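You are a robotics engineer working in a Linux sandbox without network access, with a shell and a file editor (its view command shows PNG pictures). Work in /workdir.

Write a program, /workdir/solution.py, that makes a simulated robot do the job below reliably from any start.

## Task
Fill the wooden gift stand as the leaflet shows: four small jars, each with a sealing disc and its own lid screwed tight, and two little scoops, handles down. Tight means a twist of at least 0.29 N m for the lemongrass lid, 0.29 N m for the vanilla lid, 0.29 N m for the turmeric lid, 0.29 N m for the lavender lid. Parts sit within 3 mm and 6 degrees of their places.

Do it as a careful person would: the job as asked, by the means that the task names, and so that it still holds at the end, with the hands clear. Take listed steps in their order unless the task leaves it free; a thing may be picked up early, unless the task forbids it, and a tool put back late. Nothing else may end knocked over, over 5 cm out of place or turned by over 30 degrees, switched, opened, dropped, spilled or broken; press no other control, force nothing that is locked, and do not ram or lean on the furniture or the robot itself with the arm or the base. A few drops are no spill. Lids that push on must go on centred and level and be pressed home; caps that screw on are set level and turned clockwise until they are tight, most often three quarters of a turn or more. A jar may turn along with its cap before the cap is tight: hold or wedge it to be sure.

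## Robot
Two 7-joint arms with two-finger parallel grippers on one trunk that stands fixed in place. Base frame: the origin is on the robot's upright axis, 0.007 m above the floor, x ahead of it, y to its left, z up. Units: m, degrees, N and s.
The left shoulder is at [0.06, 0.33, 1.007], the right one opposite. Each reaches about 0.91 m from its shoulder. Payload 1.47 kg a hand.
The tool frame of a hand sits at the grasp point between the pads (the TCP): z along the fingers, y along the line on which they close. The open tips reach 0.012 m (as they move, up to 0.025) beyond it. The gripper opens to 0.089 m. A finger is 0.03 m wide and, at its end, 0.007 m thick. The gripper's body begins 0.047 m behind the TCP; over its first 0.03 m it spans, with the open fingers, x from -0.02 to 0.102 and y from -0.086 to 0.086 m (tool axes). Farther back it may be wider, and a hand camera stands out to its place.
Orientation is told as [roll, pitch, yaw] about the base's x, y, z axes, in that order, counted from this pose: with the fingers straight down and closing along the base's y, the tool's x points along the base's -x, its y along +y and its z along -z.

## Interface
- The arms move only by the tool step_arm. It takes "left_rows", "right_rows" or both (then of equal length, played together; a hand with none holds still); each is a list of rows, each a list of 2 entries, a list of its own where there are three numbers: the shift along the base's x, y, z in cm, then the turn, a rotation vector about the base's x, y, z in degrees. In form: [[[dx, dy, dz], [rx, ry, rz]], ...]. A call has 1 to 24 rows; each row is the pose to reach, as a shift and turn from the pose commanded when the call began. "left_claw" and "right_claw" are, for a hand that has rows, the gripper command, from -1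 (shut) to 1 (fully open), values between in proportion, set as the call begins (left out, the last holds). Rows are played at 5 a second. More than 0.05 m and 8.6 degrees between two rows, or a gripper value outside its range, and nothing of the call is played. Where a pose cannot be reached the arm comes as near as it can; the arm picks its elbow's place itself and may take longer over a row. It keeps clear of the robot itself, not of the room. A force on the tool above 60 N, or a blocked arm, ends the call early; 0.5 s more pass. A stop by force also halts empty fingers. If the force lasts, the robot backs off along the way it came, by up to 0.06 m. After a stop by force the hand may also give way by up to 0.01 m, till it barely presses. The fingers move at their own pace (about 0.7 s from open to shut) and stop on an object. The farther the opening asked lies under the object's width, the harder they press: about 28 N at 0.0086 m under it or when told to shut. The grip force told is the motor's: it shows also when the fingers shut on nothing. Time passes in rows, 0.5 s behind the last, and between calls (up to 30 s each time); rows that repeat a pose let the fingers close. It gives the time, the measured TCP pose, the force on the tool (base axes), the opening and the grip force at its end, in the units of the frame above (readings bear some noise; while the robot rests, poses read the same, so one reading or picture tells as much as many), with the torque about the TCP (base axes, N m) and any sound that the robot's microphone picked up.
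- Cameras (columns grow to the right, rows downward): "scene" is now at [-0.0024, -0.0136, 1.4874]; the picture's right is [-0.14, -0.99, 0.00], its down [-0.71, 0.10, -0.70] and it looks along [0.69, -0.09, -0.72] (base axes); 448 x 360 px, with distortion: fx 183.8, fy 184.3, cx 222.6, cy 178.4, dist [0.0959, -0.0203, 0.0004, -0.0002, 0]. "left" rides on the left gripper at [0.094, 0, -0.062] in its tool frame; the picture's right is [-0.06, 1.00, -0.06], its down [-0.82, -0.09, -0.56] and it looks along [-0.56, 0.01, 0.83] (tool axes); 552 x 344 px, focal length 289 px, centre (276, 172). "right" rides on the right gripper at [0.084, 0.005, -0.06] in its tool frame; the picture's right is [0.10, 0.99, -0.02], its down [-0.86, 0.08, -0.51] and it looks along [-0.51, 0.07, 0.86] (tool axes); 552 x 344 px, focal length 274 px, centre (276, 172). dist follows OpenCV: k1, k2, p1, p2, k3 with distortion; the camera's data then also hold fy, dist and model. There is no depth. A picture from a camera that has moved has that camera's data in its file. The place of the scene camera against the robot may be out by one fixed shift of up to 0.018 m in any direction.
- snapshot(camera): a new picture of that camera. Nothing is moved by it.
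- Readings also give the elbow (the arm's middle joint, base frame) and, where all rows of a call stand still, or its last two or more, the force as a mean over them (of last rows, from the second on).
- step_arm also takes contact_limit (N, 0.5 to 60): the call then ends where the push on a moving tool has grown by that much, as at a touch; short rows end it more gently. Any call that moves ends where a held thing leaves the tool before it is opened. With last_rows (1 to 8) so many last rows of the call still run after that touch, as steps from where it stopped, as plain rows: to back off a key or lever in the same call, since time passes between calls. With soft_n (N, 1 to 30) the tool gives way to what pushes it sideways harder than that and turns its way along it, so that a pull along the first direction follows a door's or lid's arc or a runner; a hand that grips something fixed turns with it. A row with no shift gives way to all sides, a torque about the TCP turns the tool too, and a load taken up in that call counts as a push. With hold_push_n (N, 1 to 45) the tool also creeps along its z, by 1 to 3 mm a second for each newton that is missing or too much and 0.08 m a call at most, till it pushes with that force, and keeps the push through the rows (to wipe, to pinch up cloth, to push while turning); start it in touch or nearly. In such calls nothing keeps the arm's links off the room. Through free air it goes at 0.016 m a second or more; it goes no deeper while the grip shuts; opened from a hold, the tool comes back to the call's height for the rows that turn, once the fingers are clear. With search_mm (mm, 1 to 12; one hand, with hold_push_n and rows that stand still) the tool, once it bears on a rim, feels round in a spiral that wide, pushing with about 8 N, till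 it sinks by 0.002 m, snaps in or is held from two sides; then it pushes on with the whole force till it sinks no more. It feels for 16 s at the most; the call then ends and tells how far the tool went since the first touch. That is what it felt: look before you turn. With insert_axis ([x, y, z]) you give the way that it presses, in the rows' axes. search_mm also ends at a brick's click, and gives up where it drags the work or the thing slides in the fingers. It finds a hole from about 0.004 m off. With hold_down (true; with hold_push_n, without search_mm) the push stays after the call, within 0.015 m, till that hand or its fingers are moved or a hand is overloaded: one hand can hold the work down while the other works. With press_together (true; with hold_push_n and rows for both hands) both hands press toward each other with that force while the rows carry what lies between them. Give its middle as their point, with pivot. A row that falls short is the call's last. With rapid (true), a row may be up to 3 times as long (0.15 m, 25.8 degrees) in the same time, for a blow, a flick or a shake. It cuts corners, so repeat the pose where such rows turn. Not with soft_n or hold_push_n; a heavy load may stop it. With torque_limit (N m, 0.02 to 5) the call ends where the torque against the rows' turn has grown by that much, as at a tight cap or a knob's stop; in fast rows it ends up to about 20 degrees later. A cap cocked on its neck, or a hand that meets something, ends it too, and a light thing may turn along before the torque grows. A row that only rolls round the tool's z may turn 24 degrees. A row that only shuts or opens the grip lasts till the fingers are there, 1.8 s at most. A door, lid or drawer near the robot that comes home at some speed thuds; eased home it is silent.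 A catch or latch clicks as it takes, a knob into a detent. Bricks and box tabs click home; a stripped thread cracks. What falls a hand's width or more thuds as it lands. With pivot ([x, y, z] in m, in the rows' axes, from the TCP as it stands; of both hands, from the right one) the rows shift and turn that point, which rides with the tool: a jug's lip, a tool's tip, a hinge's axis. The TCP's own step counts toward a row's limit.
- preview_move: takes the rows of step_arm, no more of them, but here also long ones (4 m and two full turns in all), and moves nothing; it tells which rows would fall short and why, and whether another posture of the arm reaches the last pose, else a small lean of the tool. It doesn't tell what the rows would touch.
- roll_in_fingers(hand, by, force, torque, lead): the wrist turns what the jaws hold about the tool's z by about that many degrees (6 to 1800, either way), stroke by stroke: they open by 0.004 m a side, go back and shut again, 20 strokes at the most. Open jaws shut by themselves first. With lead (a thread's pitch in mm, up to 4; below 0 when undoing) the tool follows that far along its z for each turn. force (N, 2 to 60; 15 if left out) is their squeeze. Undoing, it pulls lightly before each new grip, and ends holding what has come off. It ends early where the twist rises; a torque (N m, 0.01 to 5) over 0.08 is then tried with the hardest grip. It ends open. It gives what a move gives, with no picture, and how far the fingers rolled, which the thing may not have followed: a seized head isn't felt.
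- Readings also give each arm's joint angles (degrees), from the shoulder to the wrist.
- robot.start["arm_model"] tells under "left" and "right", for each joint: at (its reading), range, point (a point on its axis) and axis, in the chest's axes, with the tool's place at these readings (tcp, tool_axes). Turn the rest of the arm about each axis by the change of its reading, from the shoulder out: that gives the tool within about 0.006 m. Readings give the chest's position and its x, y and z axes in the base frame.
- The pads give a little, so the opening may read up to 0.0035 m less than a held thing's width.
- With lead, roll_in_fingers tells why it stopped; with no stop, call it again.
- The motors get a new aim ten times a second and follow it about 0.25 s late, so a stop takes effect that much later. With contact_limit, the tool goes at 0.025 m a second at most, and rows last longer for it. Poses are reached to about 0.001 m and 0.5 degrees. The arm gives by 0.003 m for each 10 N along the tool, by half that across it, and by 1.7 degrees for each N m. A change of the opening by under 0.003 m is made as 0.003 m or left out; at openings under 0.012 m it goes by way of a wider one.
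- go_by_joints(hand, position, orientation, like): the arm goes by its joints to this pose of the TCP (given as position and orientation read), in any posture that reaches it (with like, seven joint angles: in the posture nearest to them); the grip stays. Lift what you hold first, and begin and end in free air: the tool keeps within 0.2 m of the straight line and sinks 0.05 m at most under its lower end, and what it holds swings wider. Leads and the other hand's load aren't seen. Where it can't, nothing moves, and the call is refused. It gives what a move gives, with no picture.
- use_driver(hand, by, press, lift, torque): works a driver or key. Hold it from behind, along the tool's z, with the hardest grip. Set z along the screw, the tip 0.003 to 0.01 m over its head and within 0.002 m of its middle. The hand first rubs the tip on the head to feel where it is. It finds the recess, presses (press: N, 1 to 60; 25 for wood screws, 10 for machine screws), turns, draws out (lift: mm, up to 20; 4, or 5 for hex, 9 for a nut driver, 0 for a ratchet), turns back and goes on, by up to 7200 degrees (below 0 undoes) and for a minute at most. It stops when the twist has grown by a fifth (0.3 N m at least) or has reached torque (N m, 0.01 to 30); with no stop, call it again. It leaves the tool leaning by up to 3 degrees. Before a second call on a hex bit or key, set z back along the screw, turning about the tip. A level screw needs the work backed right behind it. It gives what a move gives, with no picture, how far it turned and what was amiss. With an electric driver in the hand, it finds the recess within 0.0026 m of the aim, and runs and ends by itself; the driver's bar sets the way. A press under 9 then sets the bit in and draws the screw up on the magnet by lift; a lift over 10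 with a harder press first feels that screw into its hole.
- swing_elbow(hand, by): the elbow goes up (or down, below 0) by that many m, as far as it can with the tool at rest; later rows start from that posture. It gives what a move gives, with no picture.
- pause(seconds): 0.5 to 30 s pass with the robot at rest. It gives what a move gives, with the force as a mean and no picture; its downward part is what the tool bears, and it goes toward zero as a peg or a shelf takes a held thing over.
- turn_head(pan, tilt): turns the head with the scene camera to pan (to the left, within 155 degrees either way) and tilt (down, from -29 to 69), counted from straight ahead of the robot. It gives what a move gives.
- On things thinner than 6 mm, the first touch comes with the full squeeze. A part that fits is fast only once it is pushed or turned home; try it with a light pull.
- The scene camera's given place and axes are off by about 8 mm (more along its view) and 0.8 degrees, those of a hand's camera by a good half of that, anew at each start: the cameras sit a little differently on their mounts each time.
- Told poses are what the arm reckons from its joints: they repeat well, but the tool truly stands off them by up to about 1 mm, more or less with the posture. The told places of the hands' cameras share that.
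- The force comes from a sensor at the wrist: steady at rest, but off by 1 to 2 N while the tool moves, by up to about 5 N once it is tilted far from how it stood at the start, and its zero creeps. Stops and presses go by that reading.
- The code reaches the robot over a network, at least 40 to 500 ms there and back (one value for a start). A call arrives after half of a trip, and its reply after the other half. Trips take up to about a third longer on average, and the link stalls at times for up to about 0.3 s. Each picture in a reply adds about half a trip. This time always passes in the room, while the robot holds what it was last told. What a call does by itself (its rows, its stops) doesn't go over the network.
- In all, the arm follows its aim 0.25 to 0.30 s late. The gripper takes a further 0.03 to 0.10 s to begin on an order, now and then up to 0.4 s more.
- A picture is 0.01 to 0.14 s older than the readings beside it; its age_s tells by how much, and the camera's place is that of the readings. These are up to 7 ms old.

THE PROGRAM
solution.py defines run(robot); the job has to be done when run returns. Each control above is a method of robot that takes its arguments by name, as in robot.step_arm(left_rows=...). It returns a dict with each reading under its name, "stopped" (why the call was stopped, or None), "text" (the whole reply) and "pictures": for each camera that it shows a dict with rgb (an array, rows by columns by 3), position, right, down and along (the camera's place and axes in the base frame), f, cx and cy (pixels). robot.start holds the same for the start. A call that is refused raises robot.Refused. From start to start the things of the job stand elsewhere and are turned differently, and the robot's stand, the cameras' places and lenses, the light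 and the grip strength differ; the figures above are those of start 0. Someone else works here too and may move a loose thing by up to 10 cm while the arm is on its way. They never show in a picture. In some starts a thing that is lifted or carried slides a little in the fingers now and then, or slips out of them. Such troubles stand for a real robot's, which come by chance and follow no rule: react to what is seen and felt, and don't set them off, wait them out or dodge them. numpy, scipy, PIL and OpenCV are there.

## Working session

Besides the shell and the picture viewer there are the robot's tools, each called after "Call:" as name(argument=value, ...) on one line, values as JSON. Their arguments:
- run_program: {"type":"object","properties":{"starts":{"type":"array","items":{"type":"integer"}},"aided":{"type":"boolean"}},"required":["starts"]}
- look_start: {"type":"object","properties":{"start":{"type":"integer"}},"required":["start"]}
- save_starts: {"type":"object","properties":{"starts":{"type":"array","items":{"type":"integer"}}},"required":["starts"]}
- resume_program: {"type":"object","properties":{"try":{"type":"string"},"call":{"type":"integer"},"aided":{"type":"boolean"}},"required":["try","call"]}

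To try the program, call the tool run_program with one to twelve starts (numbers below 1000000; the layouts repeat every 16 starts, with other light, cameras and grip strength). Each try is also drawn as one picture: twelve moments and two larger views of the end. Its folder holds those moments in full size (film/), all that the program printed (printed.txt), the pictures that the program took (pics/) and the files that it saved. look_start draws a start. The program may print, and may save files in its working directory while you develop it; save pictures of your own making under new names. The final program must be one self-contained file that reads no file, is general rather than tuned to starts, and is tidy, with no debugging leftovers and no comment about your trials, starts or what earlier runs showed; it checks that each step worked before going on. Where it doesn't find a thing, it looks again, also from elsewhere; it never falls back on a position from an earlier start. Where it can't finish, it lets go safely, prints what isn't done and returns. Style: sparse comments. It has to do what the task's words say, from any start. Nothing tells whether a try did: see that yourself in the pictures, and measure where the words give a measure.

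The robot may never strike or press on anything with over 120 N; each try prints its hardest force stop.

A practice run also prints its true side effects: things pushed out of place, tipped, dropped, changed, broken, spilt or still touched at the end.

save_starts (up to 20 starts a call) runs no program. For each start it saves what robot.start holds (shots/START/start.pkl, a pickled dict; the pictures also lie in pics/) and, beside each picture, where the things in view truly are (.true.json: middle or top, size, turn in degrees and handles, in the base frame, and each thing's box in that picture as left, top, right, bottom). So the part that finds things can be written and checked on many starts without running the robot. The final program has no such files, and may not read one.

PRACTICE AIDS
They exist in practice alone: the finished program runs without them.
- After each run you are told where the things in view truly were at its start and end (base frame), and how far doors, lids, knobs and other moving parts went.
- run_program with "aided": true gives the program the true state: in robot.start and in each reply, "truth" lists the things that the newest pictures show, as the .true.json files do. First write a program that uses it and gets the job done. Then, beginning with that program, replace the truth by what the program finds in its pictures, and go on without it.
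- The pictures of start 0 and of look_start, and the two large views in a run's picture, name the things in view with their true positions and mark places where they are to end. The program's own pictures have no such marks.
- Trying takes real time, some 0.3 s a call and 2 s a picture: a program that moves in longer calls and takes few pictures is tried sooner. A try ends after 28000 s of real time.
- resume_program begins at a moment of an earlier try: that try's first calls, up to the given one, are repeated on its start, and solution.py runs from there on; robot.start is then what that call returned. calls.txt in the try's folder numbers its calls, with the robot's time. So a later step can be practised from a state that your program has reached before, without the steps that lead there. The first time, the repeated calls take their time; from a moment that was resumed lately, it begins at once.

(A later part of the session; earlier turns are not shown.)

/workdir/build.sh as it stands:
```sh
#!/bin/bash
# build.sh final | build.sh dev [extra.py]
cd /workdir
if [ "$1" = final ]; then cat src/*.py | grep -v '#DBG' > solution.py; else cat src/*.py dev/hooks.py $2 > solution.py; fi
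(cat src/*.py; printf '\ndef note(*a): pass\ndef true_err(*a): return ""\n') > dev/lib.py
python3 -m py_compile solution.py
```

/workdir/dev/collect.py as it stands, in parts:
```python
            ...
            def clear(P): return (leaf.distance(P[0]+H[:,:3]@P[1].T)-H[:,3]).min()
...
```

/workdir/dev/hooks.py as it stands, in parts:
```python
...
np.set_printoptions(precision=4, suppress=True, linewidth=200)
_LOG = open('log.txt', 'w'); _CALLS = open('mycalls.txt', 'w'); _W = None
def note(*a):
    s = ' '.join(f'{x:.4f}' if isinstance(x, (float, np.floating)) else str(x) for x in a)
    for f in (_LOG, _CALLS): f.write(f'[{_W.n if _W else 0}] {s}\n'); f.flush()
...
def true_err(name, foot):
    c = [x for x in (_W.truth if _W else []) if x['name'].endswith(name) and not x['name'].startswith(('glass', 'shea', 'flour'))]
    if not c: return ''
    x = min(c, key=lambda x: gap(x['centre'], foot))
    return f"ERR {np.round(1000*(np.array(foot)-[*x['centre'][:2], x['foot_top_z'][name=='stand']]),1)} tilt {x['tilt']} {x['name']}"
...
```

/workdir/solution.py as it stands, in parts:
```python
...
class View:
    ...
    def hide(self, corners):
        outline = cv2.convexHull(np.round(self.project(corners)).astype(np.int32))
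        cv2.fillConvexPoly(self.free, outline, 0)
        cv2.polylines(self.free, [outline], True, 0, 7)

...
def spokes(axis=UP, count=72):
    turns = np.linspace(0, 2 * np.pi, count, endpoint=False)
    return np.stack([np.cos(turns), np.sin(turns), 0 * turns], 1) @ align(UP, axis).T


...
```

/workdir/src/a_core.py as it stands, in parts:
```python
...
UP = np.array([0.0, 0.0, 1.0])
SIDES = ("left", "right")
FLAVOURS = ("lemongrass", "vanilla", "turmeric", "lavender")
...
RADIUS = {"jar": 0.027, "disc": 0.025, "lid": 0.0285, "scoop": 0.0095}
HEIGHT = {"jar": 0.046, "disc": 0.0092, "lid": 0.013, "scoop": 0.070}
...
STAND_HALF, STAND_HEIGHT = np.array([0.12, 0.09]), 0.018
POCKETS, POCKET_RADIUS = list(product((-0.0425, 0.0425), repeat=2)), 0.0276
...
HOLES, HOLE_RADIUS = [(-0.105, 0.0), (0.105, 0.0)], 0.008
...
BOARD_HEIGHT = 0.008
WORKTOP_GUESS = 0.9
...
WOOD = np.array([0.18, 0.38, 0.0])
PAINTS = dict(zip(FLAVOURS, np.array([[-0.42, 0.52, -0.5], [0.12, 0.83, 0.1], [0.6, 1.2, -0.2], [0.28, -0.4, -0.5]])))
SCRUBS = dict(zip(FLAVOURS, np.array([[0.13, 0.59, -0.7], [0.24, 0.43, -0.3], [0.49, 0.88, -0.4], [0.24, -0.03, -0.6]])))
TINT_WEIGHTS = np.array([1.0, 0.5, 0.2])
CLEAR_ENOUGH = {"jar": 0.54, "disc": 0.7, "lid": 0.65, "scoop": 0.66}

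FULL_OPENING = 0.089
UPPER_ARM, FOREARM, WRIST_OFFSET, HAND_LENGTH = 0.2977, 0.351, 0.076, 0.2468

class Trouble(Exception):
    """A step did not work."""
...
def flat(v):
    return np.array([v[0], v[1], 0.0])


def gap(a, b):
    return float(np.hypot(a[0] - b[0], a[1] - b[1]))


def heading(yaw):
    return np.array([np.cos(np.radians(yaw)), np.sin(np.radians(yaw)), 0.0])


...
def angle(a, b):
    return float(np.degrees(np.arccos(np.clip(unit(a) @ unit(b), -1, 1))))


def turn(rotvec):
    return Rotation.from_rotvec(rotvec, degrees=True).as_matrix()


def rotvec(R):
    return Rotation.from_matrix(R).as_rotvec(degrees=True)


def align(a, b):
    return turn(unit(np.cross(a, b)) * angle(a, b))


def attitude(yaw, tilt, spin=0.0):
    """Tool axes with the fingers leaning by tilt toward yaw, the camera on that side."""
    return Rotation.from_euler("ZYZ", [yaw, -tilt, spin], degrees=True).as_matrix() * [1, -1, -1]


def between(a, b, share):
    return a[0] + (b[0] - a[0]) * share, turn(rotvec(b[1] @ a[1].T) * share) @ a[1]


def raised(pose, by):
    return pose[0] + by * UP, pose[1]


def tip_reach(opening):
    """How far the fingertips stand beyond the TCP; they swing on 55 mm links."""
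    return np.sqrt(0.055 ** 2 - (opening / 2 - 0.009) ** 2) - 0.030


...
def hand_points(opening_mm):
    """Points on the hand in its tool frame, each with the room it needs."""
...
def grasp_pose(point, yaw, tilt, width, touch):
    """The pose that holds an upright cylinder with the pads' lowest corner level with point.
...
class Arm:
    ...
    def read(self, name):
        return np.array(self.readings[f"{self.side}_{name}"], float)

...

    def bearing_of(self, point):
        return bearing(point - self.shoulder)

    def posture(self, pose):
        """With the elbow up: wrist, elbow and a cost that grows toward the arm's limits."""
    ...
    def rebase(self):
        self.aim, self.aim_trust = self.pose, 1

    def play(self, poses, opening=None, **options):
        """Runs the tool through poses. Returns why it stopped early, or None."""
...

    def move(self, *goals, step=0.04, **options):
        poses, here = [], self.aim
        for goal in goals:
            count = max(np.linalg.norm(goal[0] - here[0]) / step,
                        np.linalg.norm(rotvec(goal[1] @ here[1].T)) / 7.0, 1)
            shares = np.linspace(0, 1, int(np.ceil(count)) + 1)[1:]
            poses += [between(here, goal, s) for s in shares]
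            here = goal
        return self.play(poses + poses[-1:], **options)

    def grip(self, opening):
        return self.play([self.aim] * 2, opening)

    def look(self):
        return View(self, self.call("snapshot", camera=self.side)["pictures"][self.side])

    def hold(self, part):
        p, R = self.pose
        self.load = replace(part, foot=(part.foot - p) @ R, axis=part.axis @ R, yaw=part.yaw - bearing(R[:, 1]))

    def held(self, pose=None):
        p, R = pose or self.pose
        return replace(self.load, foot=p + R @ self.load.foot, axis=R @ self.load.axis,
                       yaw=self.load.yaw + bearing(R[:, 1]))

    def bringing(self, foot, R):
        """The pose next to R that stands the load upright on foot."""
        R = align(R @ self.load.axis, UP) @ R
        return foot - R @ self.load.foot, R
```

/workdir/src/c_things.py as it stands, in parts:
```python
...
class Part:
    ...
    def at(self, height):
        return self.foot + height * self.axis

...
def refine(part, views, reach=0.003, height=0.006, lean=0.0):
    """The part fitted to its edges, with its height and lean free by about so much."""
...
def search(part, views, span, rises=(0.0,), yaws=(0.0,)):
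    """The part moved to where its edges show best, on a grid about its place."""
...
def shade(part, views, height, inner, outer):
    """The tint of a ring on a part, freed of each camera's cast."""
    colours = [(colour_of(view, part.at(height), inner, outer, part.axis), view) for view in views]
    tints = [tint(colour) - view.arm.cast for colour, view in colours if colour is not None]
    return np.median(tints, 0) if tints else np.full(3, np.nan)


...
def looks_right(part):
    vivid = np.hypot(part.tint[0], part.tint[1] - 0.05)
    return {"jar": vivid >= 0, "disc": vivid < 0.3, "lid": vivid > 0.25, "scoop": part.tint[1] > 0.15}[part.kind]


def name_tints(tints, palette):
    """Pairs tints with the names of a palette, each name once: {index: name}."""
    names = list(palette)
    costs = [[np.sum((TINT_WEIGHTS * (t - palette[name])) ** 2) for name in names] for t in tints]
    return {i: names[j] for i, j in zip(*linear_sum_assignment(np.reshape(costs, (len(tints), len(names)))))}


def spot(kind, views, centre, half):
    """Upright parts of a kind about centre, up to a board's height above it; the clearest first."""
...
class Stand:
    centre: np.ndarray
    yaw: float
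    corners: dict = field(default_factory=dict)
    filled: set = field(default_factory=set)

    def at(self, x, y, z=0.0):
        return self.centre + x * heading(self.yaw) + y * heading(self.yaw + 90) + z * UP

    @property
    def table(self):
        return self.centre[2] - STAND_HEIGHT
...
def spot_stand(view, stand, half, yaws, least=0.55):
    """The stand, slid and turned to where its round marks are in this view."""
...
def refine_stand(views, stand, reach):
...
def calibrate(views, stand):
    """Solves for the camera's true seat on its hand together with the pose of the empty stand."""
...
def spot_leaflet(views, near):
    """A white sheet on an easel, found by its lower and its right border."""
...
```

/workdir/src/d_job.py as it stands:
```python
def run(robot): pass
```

```bash
cd /workdir && cat > src/d_room.py <<'E'


@dataclass(frozen=True)
class Grasp:
    """A way to take a round part, in whatever place it is."""
    arm: Arm
    yaw: float
    tilt: float
    setback: float = 0.0

    def on(self, part):
        corner, touch = GRASP_HEIGHTS[part.kind]
        p, R = grasp_pose(corner * UP - self.setback * heading(self.yaw), self.yaw, self.tilt,
                          2 * RADIUS[part.kind], touch)
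        lean = align(UP, part.axis)
        return part.foot + lean @ p, lean @ R

    def over(self, part):
        return raised(self.on(part), HEIGHT[part.kind] - GRASP_HEIGHTS[part.kind][0] + 0.018)

    def viewing(self, part):
        """The pose that shows the part from nearly straight above, past anything in the fingers."""
        R = attitude(self.yaw, self.tilt)
        sight = attitude(self.yaw, max(self.tilt - 24, 0))[:, 2]
        return part.top - 0.15 * sight - R @ self.arm.eye, R


class Room:
    """What is known of the worktop, and how the hands get about above it."""

    def __init__(self, arms):
        self.arms, self.stand, self.leaflet, self.loose = arms, None, None, []

    def other(self, arm):
        return next(other for other in self.arms.values() if other is not arm)

    def clearance(self, arm, pose, opening, spare=None, laden=False):
        """The least room about an arm; what stands at the point spare does not count."""
        wrist, elbow, strain = arm.posture(pose)
        if not np.isfinite(strain):
            return -1.0
        hand = hand_points(round(1000 * opening))
        points = np.r_[pose[0] + hand[:, :3] @ pose[1].T, np.linspace(wrist, elbow, 6)]
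        girth = np.r_[hand[:, 3], [0.065] * 6]
        if laden and arm.load:
            load = arm.held(pose)
            points = np.r_[points, load.foot + RADIUS[load.kind] * spokes(load.axis, 24), [load.foot]]
            girth = np.r_[girth, np.zeros(25)]
        if not self.stand:
            return float((points[:, 2] - girth).min()) - WORKTOP_GUESS - 0.1
        ahead, _, height = (points - self.stand.at(0, 0, -STAND_HEIGHT)).T
        boards = height + np.where(girth > 0, -2, 1) * BOARD_HEIGHT
        things_behind = np.minimum(np.maximum(0.17 - ahead, height - 0.075), np.maximum(0.29 - ahead, height - 0.2))
        distances = [boards, things_behind, self.stand.distance(points) + 0.004]
        distances += [part.distance(points) for part in self.loose + self.stand.parts()
                      if gap(part.foot, pose[0]) < 0.4 and (spare is None or gap(part.foot, spare) > 0.012)]
        if self.leaflet:
            distances.append(self.leaflet.distance(points))
        return float((np.min(distances, 0) - girth).min())

    def cost(self, arm, pose, opening, spare=None):
        room = self.clearance(arm, pose, opening, spare)
        return arm.strain(pose) + crowding(room) if room > 0.001 else np.inf

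    def burden(self, grasp, part):
        arm, opening = grasp.arm, OPENING[part.kind]
        burden = ((grasp.yaw - arm.bearing_of(part.foot)) / 70) ** 2 + ((grasp.tilt - 20) / 20) ** 2
        for pose in (grasp.on(part), grasp.over(part), grasp.viewing(part)):
            if np.isfinite(burden):
                burden += self.cost(arm, pose, opening, part.foot)
        return burden + 100 * grasp.setback

    def grasps(self, arm, part, tilt, setback=0.0):
        """The burden of each way to face a part."""
        yaws = 10 * (round(arm.bearing_of(part.foot) / 10) + np.arange(-11, 12))
        return {grasp: self.burden(grasp, part) for grasp in (Grasp(arm, yaw, tilt, setback) for yaw in yaws)}

    def plan(self, part, seat):
        """The grasps for taking a part and for putting it home."""
        best, least = None, np.inf
        for arm in sorted(self.arms.values(), key=lambda arm: gap(arm.shoulder, part.foot)):
            for tilt, setback in product(range(15, 51, 5), (0.0, 0.006) if part.kind == "scoop" else (0.0,)):
                takes, puts = self.grasps(arm, part, tilt, setback), self.grasps(arm, seat, tilt, setback)
                if part.kind == "lid":
                    puts = {g: puts[g] + sum(min(puts.get(replace(g, yaw=g.yaw - by), 5), 5) for by in (20, 40, 60))
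                            for g in puts}
                take, put = min(takes, key=takes.get), min(puts, key=puts.get)
                if takes[take] + puts[put] < least:
                    best, least = (take, put), takes[take] + puts[put]
            if least < 8:
                break
        if not best:
            raise Trouble(f"no hand can get at the {part.kind}")
        note("plan", part.kind, part.flavour, best[0].arm.side, best[0].tilt, best[0].yaw, best[1].yaw, best[0].setback, round(least, 1), "clear", round(1000 * self.clearance(best[0].arm, best[0].on(part), OPENING[part.kind], part.foot), 1))  #DBG
        return (*best, least)

    def routes(self, arm, goal):
        start = arm.aim
        yield [goal]
        for lift in (0.0, 0.015, 0.03, 0.05, 0.08, 0.12):
            level = max(start[0][2], goal[0][2]) + lift
            yield [raised(pose, level - pose[0][2]) for pose in (start, goal)] + [goal]
        middle = self.stand.centre if self.stand else goal[0]
        for lift, back in product((0.0, 0.04, 0.1), (0.08, 0.16)):
            level = max(start[0][2], goal[0][2], middle[2] + 0.12) + lift
            hub = flat(middle - back * heading(arm.bearing_of(middle))) + level * UP
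            turning = [(hub, R) for R in (start[1], attitude(arm.bearing_of(hub), 15), goal[1])]
            for way in (turning[1:2], turning):
                yield [raised(start, lift), *way, raised(goal, lift), goal]

    def travel(self, arm, goal, opening=None):
        """Takes a hand to a pose by the first way that is clear."""
        openings = {arm.opening, opening or arm.opening}

        def room(pose):
            return min(self.clearance(arm, pose, width, laden=True) for width in openings)

        enough, best, most = min(0.012, room(arm.aim) - 0.001, room(goal) - 0.001), None, -0.5
        for route in self.routes(arm, goal):
            least = min(map(room, path(arm.aim, route, 0.01)))
            if least > most:
                best, most = route, least
            if least >= enough:
                break
        if most < enough: note("tight route", most, enough)  #DBG
        if not best or most < min(enough, 0.003):
            raise Trouble("there is no clear way for the hand")
        stopped = arm.move(*best, step=0.025 if arm.load else 0.04, opening=opening)
        if stopped:
            raise Trouble(f"the hand was stopped on its way: {stopped}")
        if np.linalg.norm(arm.pose[0] - goal[0]) > 0.004:
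            arm.rebase()
            raise Trouble("the hand fell short of its goal")

    def park(self, arm):
        if np.linalg.norm(arm.pose[0] - arm.rest[0]) > 0.01:
            self.travel(arm, arm.rest)

    def look_at(self, arm, point, distance, yaw, tilt, spin=0.0):
        """A view of point from about this direction, or None if the arm cannot get there."""
        def pose(veer, lean, more):
            R = attitude(yaw + veer, lean, spin)
            return point - R @ (arm.eye + (distance + more) * arm.gaze), R

        costs = {(veer, lean, more): self.cost(arm, pose(veer, lean, more), FULL_OPENING)
                 + (veer / 20) ** 2 + ((lean - tilt) / 10) ** 2 + 20 * more
                 for veer, lean, more in product(range(-40, 41, 20), range(0, 61, 4), (0, 0.08))}
        choice = min(costs, key=costs.get)
        if not np.isfinite(costs[choice]):
            return None
        self.park(self.other(arm))
        self.travel(arm, pose(*choice))
        if not arm.load and arm.opening < 0.05:
            arm.grip(FULL_OPENING)
        return arm.look()


def crowding(room):
    return (max(0.010 - room, 0) / 0.002) ** 2 + (max(0.025 - room, 0) / 0.025) ** 2
E
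rm -f src/d_job.py; cat > src/e_job.py <<'E'


class Job:
    def __init__(self, robot):
        readings = dict(robot.start)
        self.arms = {side: Arm(robot, readings, side) for side in SIDES}
        self.room = Room(self.arms)
        self.palettes = {"jar": dict(SCRUBS), "lid": dict(PAINTS)}
        self.ready, self.tight = set(), set()

    @property
    def stand(self):
        return self.room.stand

    # Getting to know the worktop

    def get_ready(self):
        for arm in self.arms.values():
            p, R = arm.pose
            p, unwound = np.r_[p[:2], max(p[2], arm.rest[0][2])], arm.unwound()
            if arm.move((p, R), (p, unwound), arm.rest, opening=FULL_OPENING):
                raise Trouble("a hand was stopped on its way to rest")

    def find_stand(self):
        arm = self.arms["right"]
        known = self.stand or Stand(UP * (WORKTOP_GUESS + STAND_HEIGHT), -90.0)
        for x, y in ((0.6, -0.02), (0.6, -0.22), (0.6, 0.15), (0.5, -0.1), (0.7, -0.1), (0.55, -0.4)):
            guess = replace(known, centre=np.array([x, y, known.centre[2]]))
            view = self.room.look_at(arm, guess.centre, 0.42, 10, 30)
            found = view and spot_stand(view, guess, 0.36, known.yaw + np.arange(-90, 90, 2))
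            if found:
                self.room.stand = found
                return
        raise Trouble("the stand is nowhere to be seen")

    def set_up_camera(self, arm):
        facing = arm.bearing_of(self.stand.centre)
        views = [self.room.look_at(arm, self.stand.centre, distance, facing + veer, tilt, spin)
                 for distance, veer, tilt, spin in SETUP_VIEWS]
        views = [view for view in views if view]
        arm.camera_fix, self.room.stand = calibrate(views, self.stand)
        EXTRA[arm.side] = arm.camera_fix; EXTRA["stand"] = (self.stand.centre, self.stand.yaw)  #DBG
        arm.cast = arm.cast + shade(Part("disc", self.stand.centre), views, 0, 0, 0.015) - WOOD
        EXTRA[arm.side + "cast"] = arm.cast; note("stand", true_err("stand", self.stand.centre))  #DBG
        dots = [shade(self.stand.seat("jar", site), views, 0, 0, 0.015) for site in POCKETS]
        self.stand.sites = {name: POCKETS[i] for i, name in name_tints(dots, PAINTS).items()}

    def find_leaflet(self):
        arm, views = self.arms["left"], []
        near = self.stand.at(0, 0, -STAND_HEIGHT) + [-0.08, 0.42, 0]
        for back, aside, tilt in ((0.19, -0.02, 45), (0.07, -0.02, 35), (0.12, -0.12, 35), (0.12, 0.1, 35)):
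            place = np.r_[near[:2] + [-back, aside], arm.rest[0][2]]
            lean = min(range(0, 50, 5), key=lambda t: arm.strain((place, attitude(0, t))) + abs(t - tilt) / 10)
            self.room.travel(arm, (place, attitude(0, lean)))
            views.append(arm.look())
            self.room.leaflet = spot_leaflet(views[-2:], near) if len(views) > 1 else None
            if self.room.leaflet:
                note("leaflet", self.room.leaflet)  #DBG
                return
        raise Trouble("the leaflet's easel is nowhere to be seen")

    def set_up(self):
        self.get_ready()
        self.find_stand()
        for side in ("right", "left"):
            if side not in self.ready:
                self.set_up_camera(self.arms[side])
                self.ready.add(side)
        self.room.park(self.arms["left"])
        self.find_leaflet()
        for side in ("right", "left"):
            self.survey(side)

    def wanted(self, kind):
        """The flavours, or for scoops the holes, that still lack a part of this kind."""
        sites = dict(enumerate(HOLES)) if kind == "scoop" else self.stand.sites
        return [name for name, site in sites.items() if (kind, site) not in self.stand.filled]

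    def survey(self, side):
        """Finds the loose parts beside the stand, looking farther afield while any is missing."""
        arm, kinds = self.arms[side], SUPPLIES[side]
        outward = 1 if side == "left" else -1
        found = {kind: [] for kind in kinds}
        for ahead, aside in SURVEY_SPOTS:
            centre = self.stand.at(0, 0, -STAND_HEIGHT) + [ahead, outward * aside, 0]
            views = [self.room.look_at(arm, centre + [x, outward * y, 0.03], 0.3, 0, tilt)
                     for x, y, tilt in ((-0.02, 0.04, 38), (0.03, 0, 28), (-0.03, -0.05, 30))]
            views = [view for view in views if view]
            for kind in kinds if len(views) > 1 else ():
                found[kind] += [part for part in spot(kind, views, centre, 0.26)
                                if self.stand.distance(part.at(0.002)) > 0.002
                                and all(gap(part.foot, known.foot) > 1.6 * RADIUS[kind] for known in found[kind])]
            if all(len(found[kind]) >= len(self.wanted(kind)) for kind in kinds):
                break
        self.room.loose = [part for part in self.room.loose if part.kind not in kinds]
        for kind, parts in found.items():
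            wanted = self.wanted(kind)
            if len(parts) != len(wanted): note("COUNT", kind, len(parts), len(wanted))  #DBG
            parts = sorted(parts, key=lambda part: -part.support)[:len(wanted)]
            if kind in self.palettes:
                palette = self.palettes[kind]
                for i, name in name_tints([p.tint for p in parts], {n: palette[n] for n in wanted}).items():
                    parts[i].flavour = name
                if len(parts) == len(FLAVOURS):
                    palette.update({part.flavour: part.tint for part in parts})
            for p in parts: note("survey", kind, p.flavour, p.support, true_err(kind, p.foot))  #DBG
            self.room.loose += parts

    def track_stand(self, view):
        """Brings the stand's place up to date; tells whether it was where it was thought to be."""
        stand, support = refine_stand([view], self.stand, 0.004)
        note("track", support, np.round(1000 * (stand.centre - self.stand.centre), 1), round(stand.yaw - self.stand.yaw, 1), true_err("stand", stand.centre))  #DBG
        if support > 0.6:
            self.room.stand = stand
            return True
        arm, known = view.arm, self.stand
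        for ahead, aside in ((0, 0), (0, 0.08), (0, -0.08), (0.06, 0), (-0.06, 0)):
            view = self.room.look_at(arm, known.centre + [ahead - 0.04, aside, 0], 0.33, 0, 30)
            found = view and spot_stand(view, known, 0.27, known.yaw + np.arange(-60, 61, 1.5), 0.45)
            if found:
                stand, support = refine_stand([view], found, 0.004)
                note("refound", support, true_err("stand", stand.centre))  #DBG
                if support > 0.6:
                    self.room.stand = stand
                    return False
        raise Trouble("the stand is no longer to be seen")

    # Taking and putting

    def measure(self, part, views):
        """A loose part, fitted closely and set on the surface that bears it."""
        levels = self.stand.table + np.array([0, BOARD_HEIGHT, STAND_HEIGHT])
        if part.kind in ("disc", "lid"):
            free = refine(part, views, lean=8)
            level = levels[abs(levels - free.foot[2]).argmin()]
            if angle(free.axis, UP) > 4 or abs(level - free.foot[2]) > 0.0025:
                return free
            part, levels = free, [level]
        tries = [search(replace(part, foot=np.r_[part.foot[:2], level], axis=UP), views, 0.004) for level in levels]
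        return max((refine(guess, views, 0.0015, height=0) for guess in tries), key=lambda part: part.support)

    def sight_load(self, arm):
        """A view in which the place of the load in the fingers has been checked."""
        view, load = arm.look(), arm.held()
        seen = refine(load, [view], 0.002, height=0.002, lean=3)
        note("load", load.kind, seen.support, np.round(1000 * (seen.foot - load.foot), 1), round(angle(seen.axis, load.axis), 1), true_err(load.kind, load.foot))  #DBG
        if abs(arm.opening - 2 * RADIUS[load.kind]) > 0.005 or seen.support < 0.3:
            raise Trouble(f"the {load.kind} is not in the fingers as it should be")
        view.hide(np.concatenate([end + RADIUS[load.kind] * spokes(load.axis) for end in (load.foot, load.top)]))
        return view

    def take(self, part, grasp):
        arm, kind = grasp.arm, part.kind
        self.room.park(self.room.other(arm))
        self.room.travel(arm, grasp.viewing(part), OPENING[kind])
        views = [arm.look()]
        near = refine(search(part, views, 0.005), views, 0.002, height=0, lean=4 * (kind in ("disc", "lid")))
        if near.support < 0.5:
            note("near", near.support, true_err(kind, near.foot))  #DBG
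            raise Trouble(f"the {kind} is no longer where it was")
        self.room.travel(arm, grasp.over(replace(near, axis=UP)))
        views.append(arm.look())
        exact = self.measure(near, views)
        note("take", kind, near.support, exact.support, round(angle(exact.axis, UP), 1), true_err(kind, exact.foot))  #DBG
        if exact.support < 0.55:
            raise Trouble(f"the {kind} does not lie still")
        arm.move(grasp.over(exact))
        if arm.move(grasp.on(exact), step=0.005, contact_limit=4):
            raise Trouble(f"the fingers met something beside the {kind}")
        arm.grip(SQUEEZE[kind])
        p, R = arm.pose
        arm.hold(replace(exact, foot=exact.foot - R[:, 1] * ((exact.foot - p) @ R[:, 1])))
        self.room.loose.remove(part)
        if abs(arm.opening - 2 * RADIUS[kind]) > 0.004:
            raise Trouble(f"the fingers did not close on the {kind}")
        arm.move(raised(arm.aim, 0.02), step=0.005)

    def aim_at(self, grasp, kind, site):
        """Looks at a site past the load, and returns where the load's foot belongs."""
        arm = grasp.arm
        for _ in range(3):
            base = {"disc": "jar", "lid": "disc"}.get(kind)
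            under = self.stand.seat(base, site) if base else Part("disc", self.stand.at(*site))
            poses = [raised(grasp.viewing(under), lift) for lift in np.arange(0, 0.1, 0.005)]
            self.room.travel(arm, max(poses, key=lambda pose: min(
                self.room.clearance(arm, pose, arm.opening, laden=True), 0.012)))
            view = self.sight_load(arm)
            if self.track_stand(view):
                break
        else:
            raise Trouble("the stand does not stay in place")
        foot = self.stand.seat(kind, site).foot
        if base:
            under = refine(self.stand.seat(base, site), [view], 0.0015, height=0)
            note("under", under.support, np.round(1000 * (under.foot - foot), 1), true_err("jar", under.foot))  #DBG
            if under.support < 0.5:
                raise Trouble(f"the {base} is not in its place")
            foot[:2] = under.foot[:2]
        return foot

    def lower(self, arm, foot, R, entry):
        """Sets the load down on foot, feeling round for the way in while it stands on a rim."""
        for shift in PECKS:
            home = arm.bringing(foot + shift, R)
            arm.move(raised(home, entry + 0.002), step=0.01)
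            arm.move(raised(home, -0.003), step=0.002, contact_limit=3)
            short = arm.held().foot[2] - foot[2]
            note("lower", np.round(1000 * shift[:2], 1), round(1000 * short, 1), true_err(arm.load.kind, arm.held().foot))  #DBG
            if short < entry / 2:
                return
            arm.move(raised(arm.aim, 0.003))
        raise Trouble(f"the {arm.load.kind} did not go home")

    def let_go(self, grasp):
        arm, part = grasp.arm, grasp.arm.held()
        arm.grip(OPENING[part.kind])
        arm.load = None
        arm.move(raised(arm.aim, grasp.over(part)[0][2] - arm.aim[0][2]), step=0.008)

    def inspect(self, grasp, kind, site):
        """The part in a site as two views show it, and how far it is from home."""
        arm = grasp.arm
        views = [arm.look()]
        self.room.travel(arm, grasp.viewing(self.stand.seat(kind, site)))
        views.append(arm.look())
        self.track_stand(views[1])
        seat = self.stand.seat(kind, site)
        rough = search(seat, views, 0.003, (-0.002, 0, 0.002, 0.004), range(0, 360, 15) if kind == "scoop" else [0])
        part = refine(rough, views, 0.002, lean=0 if kind == "jar" else 5)
        note("inspect", kind, part.support, np.round(1000 * (part.foot - seat.foot), 1), round(angle(part.axis, UP), 1), true_err(kind, part.foot))  #DBG
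        return part

    def put(self, grasp, site):
        arm, kind = grasp.arm, grasp.arm.load.kind
        foot, R = self.aim_at(grasp, kind, site), attitude(grasp.yaw, grasp.tilt)
        rest, entry = LANDING[kind]
        self.room.travel(arm, arm.bringing(foot + (rest + entry + 0.01) * UP, R))
        self.sight_load(arm)
        self.lower(arm, foot + rest * UP, R, entry)
        self.stand.filled.add((kind, site))
        if kind == "lid":
            grasp = self.screw_down(grasp, site)
        self.let_go(grasp)
        self.inspect(grasp, kind, site)

    def fit_part(self, kind, site, flavour):
        parts = [p for p in self.room.loose if p.kind == kind and p.flavour in (flavour, "")]
        if not parts:
            raise Trouble(f"no {flavour} {kind} was found")
        part = min(parts, key=lambda part: gap(part.foot, self.stand.centre))
        take, put, _ = self.room.plan(part, self.stand.seat(kind, site))
        self.take(part, take)
        self.put(put, site)

    # Screwing

    def screw_down(self, grasp, site):
        """Runs the held lid down its thread, pressing so that the pocket brakes the jar."""
        arm, lid = grasp.arm, replace(grasp.arm.held(), axis=UP)
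        burdens = self.room.grasps(arm, lid, grasp.tilt)
        limit = max(burdens[grasp], 6)
        first = last = grasp.yaw
        while first - last < 90 and burdens.get(replace(grasp, yaw=last - 10), np.inf) <= limit:
            last -= 10
        while first - last < 90 and burdens.get(replace(grasp, yaw=first + 10), np.inf) <= limit:
            first += 10
        if first == last:
            raise Trouble("there is no room to turn the lid")
        turned, stroke = 0, grasp.yaw - last
        while True:
            if stroke:
                arm.play(arc(arm.aim, lid.foot, -stroke, 7), hold_push_n=10, insert_axis=[0, 0, -1])
                arm.rebase()
            turned += stroke
            note("stroke", turned, round(1000 * (arm.held().foot[2] - lid.foot[2]), 1), true_err("lid", lid.foot))  #DBG
            if turned >= THREAD_TURN + 30:
                return replace(grasp, yaw=last)
            arm.grip(OPENING["lid"])
            sunk = replace(lid, foot=lid.at(-LANDING["lid"][0] * min(turned / THREAD_TURN, 1)))
            stroke = min(first - last, THREAD_TURN + 40 - turned)
            pose = replace(grasp, yaw=last).on(sunk)
            arm.play([pose] + arc(pose, lid.foot, stroke, 7))
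            arm.grip(SQUEEZE["lid"])
            arm.hold(sunk)

    def work(self):
        self.set_up()
        for kind in ("jar", "disc", "lid"):
            for flavour in FLAVOURS:
                self.fit_part(kind, self.stand.sites[flavour], flavour)
        for site in HOLES[::-1]:
            self.fit_part("scoop", site, "")
        for arm in self.arms.values():
            self.room.park(arm)


def run(robot):
    Job(robot).work()
E
python3 - <<'E'
a=open('src/a_core.py').read()
a=a.replace('''FULL_OPENING = 0.089
''','''# How each kind is handled.
GRASP_HEIGHTS = {"jar": (0.018, 0.012), "disc": (0.002, 0.0065), "lid": (0.002, 0.007), "scoop": (0.03, 0.014)}
OPENING = {"jar": 0.067, "disc": 0.060, "lid": 0.067, "scoop": 0.033}
SQUEEZE = {"jar": 0.0, "disc": 0.049, "lid": 0.0, "scoop": 0.0}
LANDING = {"jar": (0, 0.012), "disc": (0.0062, 0.006), "lid": (0.0043, 0.0045), "scoop": (0, 0.012)}
THREAD_TURN = 370
PECKS = [np.zeros(3)] + [radius * np.array([np.cos(a), np.sin(a), 0]) for radius, count in ((0.0011, 6), (0.0022, 10))
                         for a in np.linspace(0, 2 * np.pi, count, endpoint=False)]
SUPPLIES = {"left": ("jar", "scoop"), "right": ("disc", "lid")}
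SURVEY_SPOTS = ((0, 0.27), (-0.09, 0.2), (0.09, 0.2), (0.09, 0.36), (-0.09, 0.36), (0, 0.08), (0, 0.46))
SETUP_VIEWS = ((0.3, 0, 30, 0), (0.25, 0, 50, 0), (0.24, 25, 30, 25), (0.26, 0, 10, 95),
               (0.23, 0, 5, 0), (0.24, -25, 30, -25), (0.26, 0, 10, -95))

FULL_OPENING = 0.089
''')
a=a.replace('''def tip_reach''','''def path(start, goals, step):
    poses = []
    for goal in goals:
        count = max(np.linalg.norm(goal[0] - start[0]) / step, np.linalg.norm(rotvec(goal[1] @ start[1].T)) / 7, 1)
        poses += [between(start, goal, share) for share in np.linspace(0, 1, int(np.ceil(count)) + 1)[1:]]
        poses.append(goal)
        start = goal
    return poses


def arc(pose, centre, by, step):
    """The poses of a hand that turns about the upright through centre."""
    turns = [turn(a * UP) for a in np.linspace(0, by, int(np.ceil(abs(by) / step)) + 1)[1:]]
    return [(centre + T @ (pose[0] - centre), T @ pose[1]) for T in turns]


def tip_reach''')
i=a.index('    def move(self'); j=a.index('    def grip(self')
a=a[:i]+'''    def move(self, *goals, step=0.04, **options):
        return self.play(path(self.aim, goals, step), **options)

'''+a[j:]
a=a.replace('''    def bearing_of''','''    def unwound(self):
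        """The tool's axes with the last joint in the middle of its range."""
        return self.pose[1] @ turn(-self.read("joint angles")[6] * self.roll_sense * UP)

    def bearing_of''')
open('src/a_core.py','w').write(a)
c=open('src/c_things.py').read()
c=c.replace('corners: dict','sites: dict').replace('"disc": vivid < 0.3','"disc": vivid < 0.5')
open('src/c_things.py','w').write(c)
h=open('dev/hooks.py').read().replace("_W = None\n","_W = None; EXTRA = {}\n",1)
open('dev/hooks.py','w').write(h)
E
sed -i 's/"disc": 0.7, "lid": 0.65, "scoop": 0.66/"disc": 0.78, "lid": 0.65, "scoop": 0.69/' src/a_core.py
sed -i 's/\\ndef note/\\nEXTRA={}\\ndef note/' build.sh; ./build.sh dev; which pyflakes flake8; python3 -m pyflakes solution.py
```

```text
which: no pyflakes in (/usr/local/sbin:/usr/local/bin:/usr/sbin:/usr/bin:/sbin:/bin)
which: no flake8 in (/usr/local/sbin:/usr/local/bin:/usr/sbin:/usr/bin:/sbin:/bin)
python3.13: No module named pyflakes
```

Call:
run_program(starts=[0,4,6,10], aided=true)

```text
start 0: the program crashed; ended at 165 s after 104 calls; force stops 0; side effects: batch jar turmeric is still touched; picture: runs/014_start0/film.png
truly, at the start (base frame, m): gift stand middle [0.559, -0.079, 0.902], turned -101.0 degrees; small lemongrass jar middle [0.653, 0.252, 0.924], turned 29.0 degrees; sealing disc middle [0.529, -0.284, 0.905], turned -179.0 degrees; small vanilla jar middle [0.597, 0.147, 0.924], turned -115.0 degrees; sealing disc middle [0.529, -0.352, 0.905], turned -179.0 degrees; small turmeric jar middle [0.522, 0.179, 0.924], turned -84.0 degrees; sealing disc middle [0.53, -0.42, 0.905], turned -179.0 degrees; small lavender jar middle [0.53, 0.281, 0.924], turned 40.0 degrees; sealing disc middle [0.531, -0.489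, 0.905], turned -179.0 degrees; little wooden scoop middle [0.497, 0.116, 0.936], turned -65.0 degrees; little wooden scoop middle [0.653, 0.08, 0.928], turned -167.0 degrees; lemongrass lid middle [0.622, -0.344, 0.907], turned 14.0 degrees; vanilla lid middle [0.633, -0.416, 0.907], turned 44.0 degrees; turmeric lid middle [0.596, -0.497, 0.907], turned 14.0 degrees; lavender lid middle [0.595, -0.279, 0.907], turned -58.0 degrees; jar board middle [0.556, 0.188, 0.901], turned -103.0 degrees
truly, at the end (base frame, m): gift stand middle [0.559, -0.079, 0.902], turned -101.0 degrees; small lemongrass jar middle [0.609, -0.046, 0.922], turned -11.0 degrees; sealing disc middle [0.529, -0.284, 0.905], turned -179.0 degrees; small vanilla jar middle [0.592, -0.129, 0.922], turned -135.0 degrees; sealing disc middle [0.529, -0.352, 0.905], turned -179.0 degrees; small turmeric jar middle [0.525, -0.03, 0.943], turned -84.0 degrees; sealing disc middle [0.53, -0.42, 0.905], turned -179.0 degrees; small lavender jar middle [0.53, 0.281, 0.924], turned 40.0 degrees; sealing disc middle [0.531, -0.489, 0.905], turned -179.0 degrees; little wooden scoop middle [0.497, 0.116, 0.936], turned -65.0 degrees; lemongrass lid middle [0.622, -0.344, 0.907], turned 14.0 degrees; vanilla lid middle [0.633, -0.416, 0.907], turned 44.0 degrees; turmeric lid middle [0.596, -0.497, 0.907], turned 14.0 degrees; lavender lid middle [0.595, -0.279, 0.907], turned -58.0 degrees; jar board middle [0.556, 0.188, 0.901], turned -103.0 degrees; lid board middle [0.571, -0.386, 0.897], turned -89.0 degrees
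Traceback (most recent call last):
  File "solution.py", line 1213, in run
    try: (globals().get('dev_run') or _run)(_W)
         ~~~~~~~~~~~~~~~~~~~~~~~~~~~~~~~~~~^^^^
  File "solution.py", line 1164, in run
    Job(robot).work()
    ~~~~~~~~~~~~~~~^^
  File "solution.py", line 1156, in work
    self.fit_part(kind, self.stand.sites[flavour], flavour)
    ~~~~~~~~~~~~~^^^^^^^^^^^^^^^^^^^^^^^^^^^^^^^^^^^^^^^^^^
  File "solution.py", line 1119, in fit_part
    self.put(put, site)
    ~~~~~~~~^^^^^^^^^^^
  File "solution.py", line 1104, in put
    self.sight_load(arm)
    ~~~~~~~~~~~~~~~^^^^^
  File "solution.py", line 1014, in sight_load
    raise Trouble(f"the {load.kind} is not in the fingers as it should be")
<run_path>.Trouble: the jar is not in the fingers as it should be

start 4: the program crashed; ended at 403 s after 244 calls; force stops 0; side effects: none; picture: runs/014_start4/film.png
truly, at the start (base frame, m): gift stand middle [0.677, 0.101, 0.901], turned -88.0 degrees; small lemongrass jar middle [0.632, 0.417, 0.923], turned 175.0 degrees; sealing disc middle [0.607, -0.094, 0.905], turned -170.0 degrees; small vanilla jar middle [0.585, 0.331, 0.923], turned 77.0 degrees; sealing disc middle [0.618, -0.159, 0.905], turned -170.0 degrees; small turmeric jar middle [0.711, 0.432, 0.923], turned 9.0 degrees; sealing disc middle [0.629, -0.224, 0.905], turned -170.0 degrees; small lavender jar middle [0.677, 0.352, 0.923], turned -170.0 degrees; sealing disc middle [0.64, -0.29, 0.905], turned -170.0 degrees; little wooden scoop middle [0.555, 0.246, 0.927], turned 49.0 degrees; little wooden scoop middle [0.694, 0.268, 0.935], turned -96.0 degrees; lemongrass lid middle [0.681, -0.081, 0.906], turned 3.0 degrees; vanilla lid middle [0.702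, -0.219, 0.906], turned -152.0 degrees; turmeric lid middle [0.731, -0.285, 0.906], turned 57.0 degrees; lavender lid middle [0.692, -0.147, 0.906], turned 136.0 degrees; jar leaflet middle [0.624, 0.695, 1.025], turned -87.0 degrees
truly, at the end (base frame, m): gift stand middle [0.677, 0.101, 0.901], turned -88.0 degrees; small lemongrass jar middle [0.717, 0.145, 0.921], turned -85.0 degrees; small vanilla jar middle [0.721, 0.06, 0.921], turned 37.0 degrees; sealing disc middle [0.721, 0.06, 0.941], turned 170.0 degrees; small turmeric jar middle [0.633, 0.142, 0.921], turned -42.0 degrees; sealing disc middle [0.633, 0.141, 0.941], turned -99.0 degrees; small lavender jar middle [0.636, 0.056, 0.921], turned 160.0 degrees; sealing disc middle [0.636, 0.056, 0.941], turned -131.0 degrees; little wooden scoop middle [0.555, 0.246, 0.927], turned 49.0 degrees; little wooden scoop middle [0.694, 0.268, 0.935], turned -96.0 degrees; lemongrass lid middle [0.717, 0.145, 0.943], turned 24.0 degrees; vanilla lid middle [0.702, -0.219, 0.906], turned -152.0 degrees; turmeric lid middle [0.731, -0.285, 0.906], turned 57.0 degrees; lavender lid middle [0.692, -0.147, 0.906], turned 136.0 degrees; tare key middle [0.884, 0.192, 0.956], slid to -0.0 (shut 0.0, open 0.002); jar board middle [0.656, 0.353, 0.9], turned -93.0 degrees
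truly, parts that move: tare key slides from 0 (shut) to 2 (open) mm: -0 at the start, -0 to -0 on the way, -0 at the end; power key slides from 0 (shut) to 2 (open) mm: -0 at the start, -0 to -0 on the way, -0 at the end
Traceback (most recent call last):
  File "solution.py", line 1213, in run
    try: (globals().get('dev_run') or _run)(_W)
         ~~~~~~~~~~~~~~~~~~~~~~~~~~~~~~~~~~^^^^
  File "solution.py", line 1164, in run
    Job(robot).work()
    ~~~~~~~~~~~~~~~^^
  File "solution.py", line 1156, in work
    self.fit_part(kind, self.stand.sites[flavour], flavour)
    ~~~~~~~~~~~~~^^^^^^^^^^^^^^^^^^^^^^^^^^^^^^^^^^^^^^^^^^
  File "solution.py", line 1119, in fit_part
    self.put(put, site)
    ~~~~~~~~^^^^^^^^^^^
  File "solution.py", line 1110, in put
    self.inspect(grasp, kind, site)
    ~~~~~~~~~~~~^^^^^^^^^^^^^^^^^^^
  File "solution.py", line 1090, in inspect
    self.room.travel(arm, grasp.viewing(self.stand.seat(kind, site)))
    ~~~~~~~~~~~~~~~~^^^^^^^^^^^^^^^^^^^^^^^^^^^^^^^^^^^^^^^^^^^^^^^^^
  File "solution.py", line 840, in travel
    raise Trouble("the hand fell short of its goal")
<run_path>.Trouble: the hand fell short of its goal

start 6: the program crashed; ended at 170 s after 117 calls; force stops 0; side effects: batch jar lemongrass is still touched; picture: runs/014_start6/film.png
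truly, at the start (base frame, m): gift stand middle [0.653, 0.075, 0.916], turned -82.0 degrees; small lemongrass jar middle [0.591, 0.414, 0.938], turned -33.0 degrees; sealing disc middle [0.577, -0.106, 0.919], turned -173.0 degrees; small vanilla jar middle [0.699, 0.333, 0.938], turned -134.0 degrees; sealing disc middle [0.586, -0.173, 0.919], turned -173.0 degrees; small turmeric jar middle [0.587, 0.316, 0.938], turned 10.0 degrees; sealing disc middle [0.594, -0.24, 0.919], turned -173.0 degrees; small lavender jar middle [0.67, 0.41, 0.938], turned -145.0 degrees; sealing disc middle [0.603, -0.307, 0.919], turned -173.0 degrees; little wooden scoop middle [0.573, 0.245, 0.95], turned -96.0 degrees; little wooden scoop middle [0.589, 0.23, 0.95], turned -177.0 degrees; lemongrass lid middle [0.689, -0.302, 0.921], turned 131.0 degrees; vanilla lid middle [0.644, -0.097, 0.921], turned 10.0 degrees; turmeric lid middle [0.66, -0.239, 0.921], turned -74.0 degrees; lavender lid middle [0.664, -0.163, 0.921], turned -101.0 degrees; jar lid middle [0.777, -0.679, 0.914], turned -37.0 degrees
truly, at the end (base frame, m): gift stand middle [0.655, 0.072, 0.916], turned -82.0 degrees; small lemongrass jar middle [0.691, 0.121, 0.938], turned -121.0 degrees; sealing disc middle [0.577, -0.106, 0.919], turned -173.0 degrees; small vanilla jar middle [0.699, 0.333, 0.938], turned -134.0 degrees; sealing disc middle [0.586, -0.173, 0.919], turned -173.0 degrees; small turmeric jar middle [0.587, 0.316, 0.938], turned 10.0 degrees; sealing disc middle [0.594, -0.24, 0.919], turned -173.0 degrees; small lavender jar middle [0.67, 0.41, 0.938], turned -145.0 degrees; sealing disc middle [0.603, -0.307, 0.919], turned -173.0 degrees; little wooden scoop middle [0.573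, 0.245, 0.95], turned -96.0 degrees; little wooden scoop middle [0.589, 0.23, 0.95], turned -177.0 degrees; lemongrass lid middle [0.689, -0.302, 0.921], turned 131.0 degrees; vanilla lid middle [0.644, -0.097, 0.921], turned 10.0 degrees; turmeric lid middle [0.66, -0.239, 0.921], turned -74.0 degrees; lavender lid middle [0.664, -0.163, 0.921], turned -101.0 degrees; jar board middle [0.637, 0.332, 0.915], turned -89.0 degrees
truly, parts that move: power key slides from 0 (shut) to 2 (open) mm: -0 at the start, -0 to -0 on the way, -0 at the end
Traceback (most recent call last):
  File "solution.py", line 1213, in run
    try: (globals().get('dev_run') or _run)(_W)
         ~~~~~~~~~~~~~~~~~~~~~~~~~~~~~~~~~~^^^^
  File "solution.py", line 1164, in run
    Job(robot).work()
    ~~~~~~~~~~~~~~~^^
  File "solution.py", line 1156, in work
    self.fit_part(kind, self.stand.sites[flavour], flavour)
    ~~~~~~~~~~~~~^^^^^^^^^^^^^^^^^^^^^^^^^^^^^^^^^^^^^^^^^^
  File "solution.py", line 1119, in fit_part
    self.put(put, site)
    ~~~~~~~~^^^^^^^^^^^
  File "solution.py", line 1105, in put
    self.lower(arm, foot + rest * UP, R, entry)
    ~~~~~~~~~~^^^^^^^^^^^^^^^^^^^^^^^^^^^^^^^^^
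  File "solution.py", line 1078, in lower
    raise Trouble(f"the {arm.load.kind} did not go home")
<run_path>.Trouble: the jar did not go home

start 10: the program crashed; ended at 171 s after 83 calls; force stops 0; side effects: batch jar vanilla is still touched; picture: runs/014_start10/film.png
truly, at the start (base frame, m): gift stand middle [0.667, -0.141, 0.906], turned -95.0 degrees; small lemongrass jar middle [0.604, 0.134, 0.928], turned -151.0 degrees; sealing disc middle [0.585, -0.31, 0.91], turned 173.0 degrees; small vanilla jar middle [0.611, 0.214, 0.928], turned -157.0 degrees; sealing disc middle [0.577, -0.374, 0.91], turned 173.0 degrees; small turmeric jar middle [0.715, 0.106, 0.928], turned 103.0 degrees; sealing disc middle [0.568, -0.439, 0.91], turned 173.0 degrees; small lavender jar middle [0.731, 0.186, 0.928], turned -41.0 degrees; sealing disc middle [0.56, -0.503, 0.91], turned 173.0 degrees; little wooden scoop middle [0.645, 0.039, 0.94], turned 114.0 degrees; little wooden scoop middle [0.708, 0.047, 0.94], turned -98.0 degrees; lemongrass lid middle [0.655, -0.385, 0.912], turned -21.0 degrees; vanilla lid middle [0.653, -0.314, 0.912], turned -122.0 degrees; turmeric lid middle [0.68, -0.558, 0.908], turned 44.0 degrees; lavender lid middle [0.642, -0.467, 0.912], turned -50.0 degrees; jar leaflet middle [0.707, 0.472, 1.03], turned -96.0 degrees
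truly, at the end (base frame, m): gift stand middle [0.667, -0.141, 0.906], turned -95.0 degrees; small lemongrass jar middle [0.714, -0.102, 0.926], turned -121.0 degrees; sealing disc middle [0.585, -0.31, 0.91], turned 173.0 degrees; small vanilla jar middle [0.665, -0.142, 0.981], turned 123.0 degrees; sealing disc middle [0.577, -0.374, 0.91], turned 173.0 degrees; small turmeric jar middle [0.715, 0.106, 0.928], turned 103.0 degrees; sealing disc middle [0.568, -0.439, 0.91], turned 173.0 degrees; small lavender jar middle [0.731, 0.186, 0.928], turned -41.0 degrees; sealing disc middle [0.56, -0.503, 0.91], turned 173.0 degrees; little wooden scoop middle [0.645, 0.039, 0.94], turned 114.0 degrees; lemongrass lid middle [0.655, -0.385, 0.912], turned -21.0 degrees; vanilla lid middle [0.653, -0.314, 0.912], turned -122.0 degrees; turmeric lid middle [0.68, -0.558, 0.908], turned 44.0 degrees; lavender lid middle [0.642, -0.467, 0.912], turned -50.0 degrees; jar board middle [0.679, 0.135, 0.905], turned -98.0 degrees; lid board middle [0.611, -0.412, 0.901], turned -97.0 degrees
truly, parts that move: power key slides from 0 (shut) to 2 (open) mm: -0 at the start, -0 to -0 on the way, -0 at the end
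Traceback (most recent call last):
  File "solution.py", line 1213, in run
    try: (globals().get('dev_run') or _run)(_W)
         ~~~~~~~~~~~~~~~~~~~~~~~~~~~~~~~~~~^^^^
  File "solution.py", line 1164, in run
    Job(robot).work()
    ~~~~~~~~~~~~~~~^^
  File "solution.py", line 1156, in work
    self.fit_part(kind, self.stand.sites[flavour], flavour)
    ~~~~~~~~~~~~~^^^^^^^^^^^^^^^^^^^^^^^^^^^^^^^^^^^^^^^^^^
  File "solution.py", line 1119, in fit_part
    self.put(put, site)
    ~~~~~~~~^^^^^^^^^^^
  File "solution.py", line 1101, in put
    foot, R = self.aim_at(grasp, kind, site), attitude(grasp.yaw, grasp.tilt)
              ~~~~~~~~~~~^^^^^^^^^^^^^^^^^^^
  File "solution.py", line 1053, in aim_at
    view = self.sight_load(arm)
  File "solution.py", line 1014, in sight_load
    raise Trouble(f"the {load.kind} is not in the fingers as it should be")
<run_path>.Trouble: the jar is not in the fingers as it should be
```

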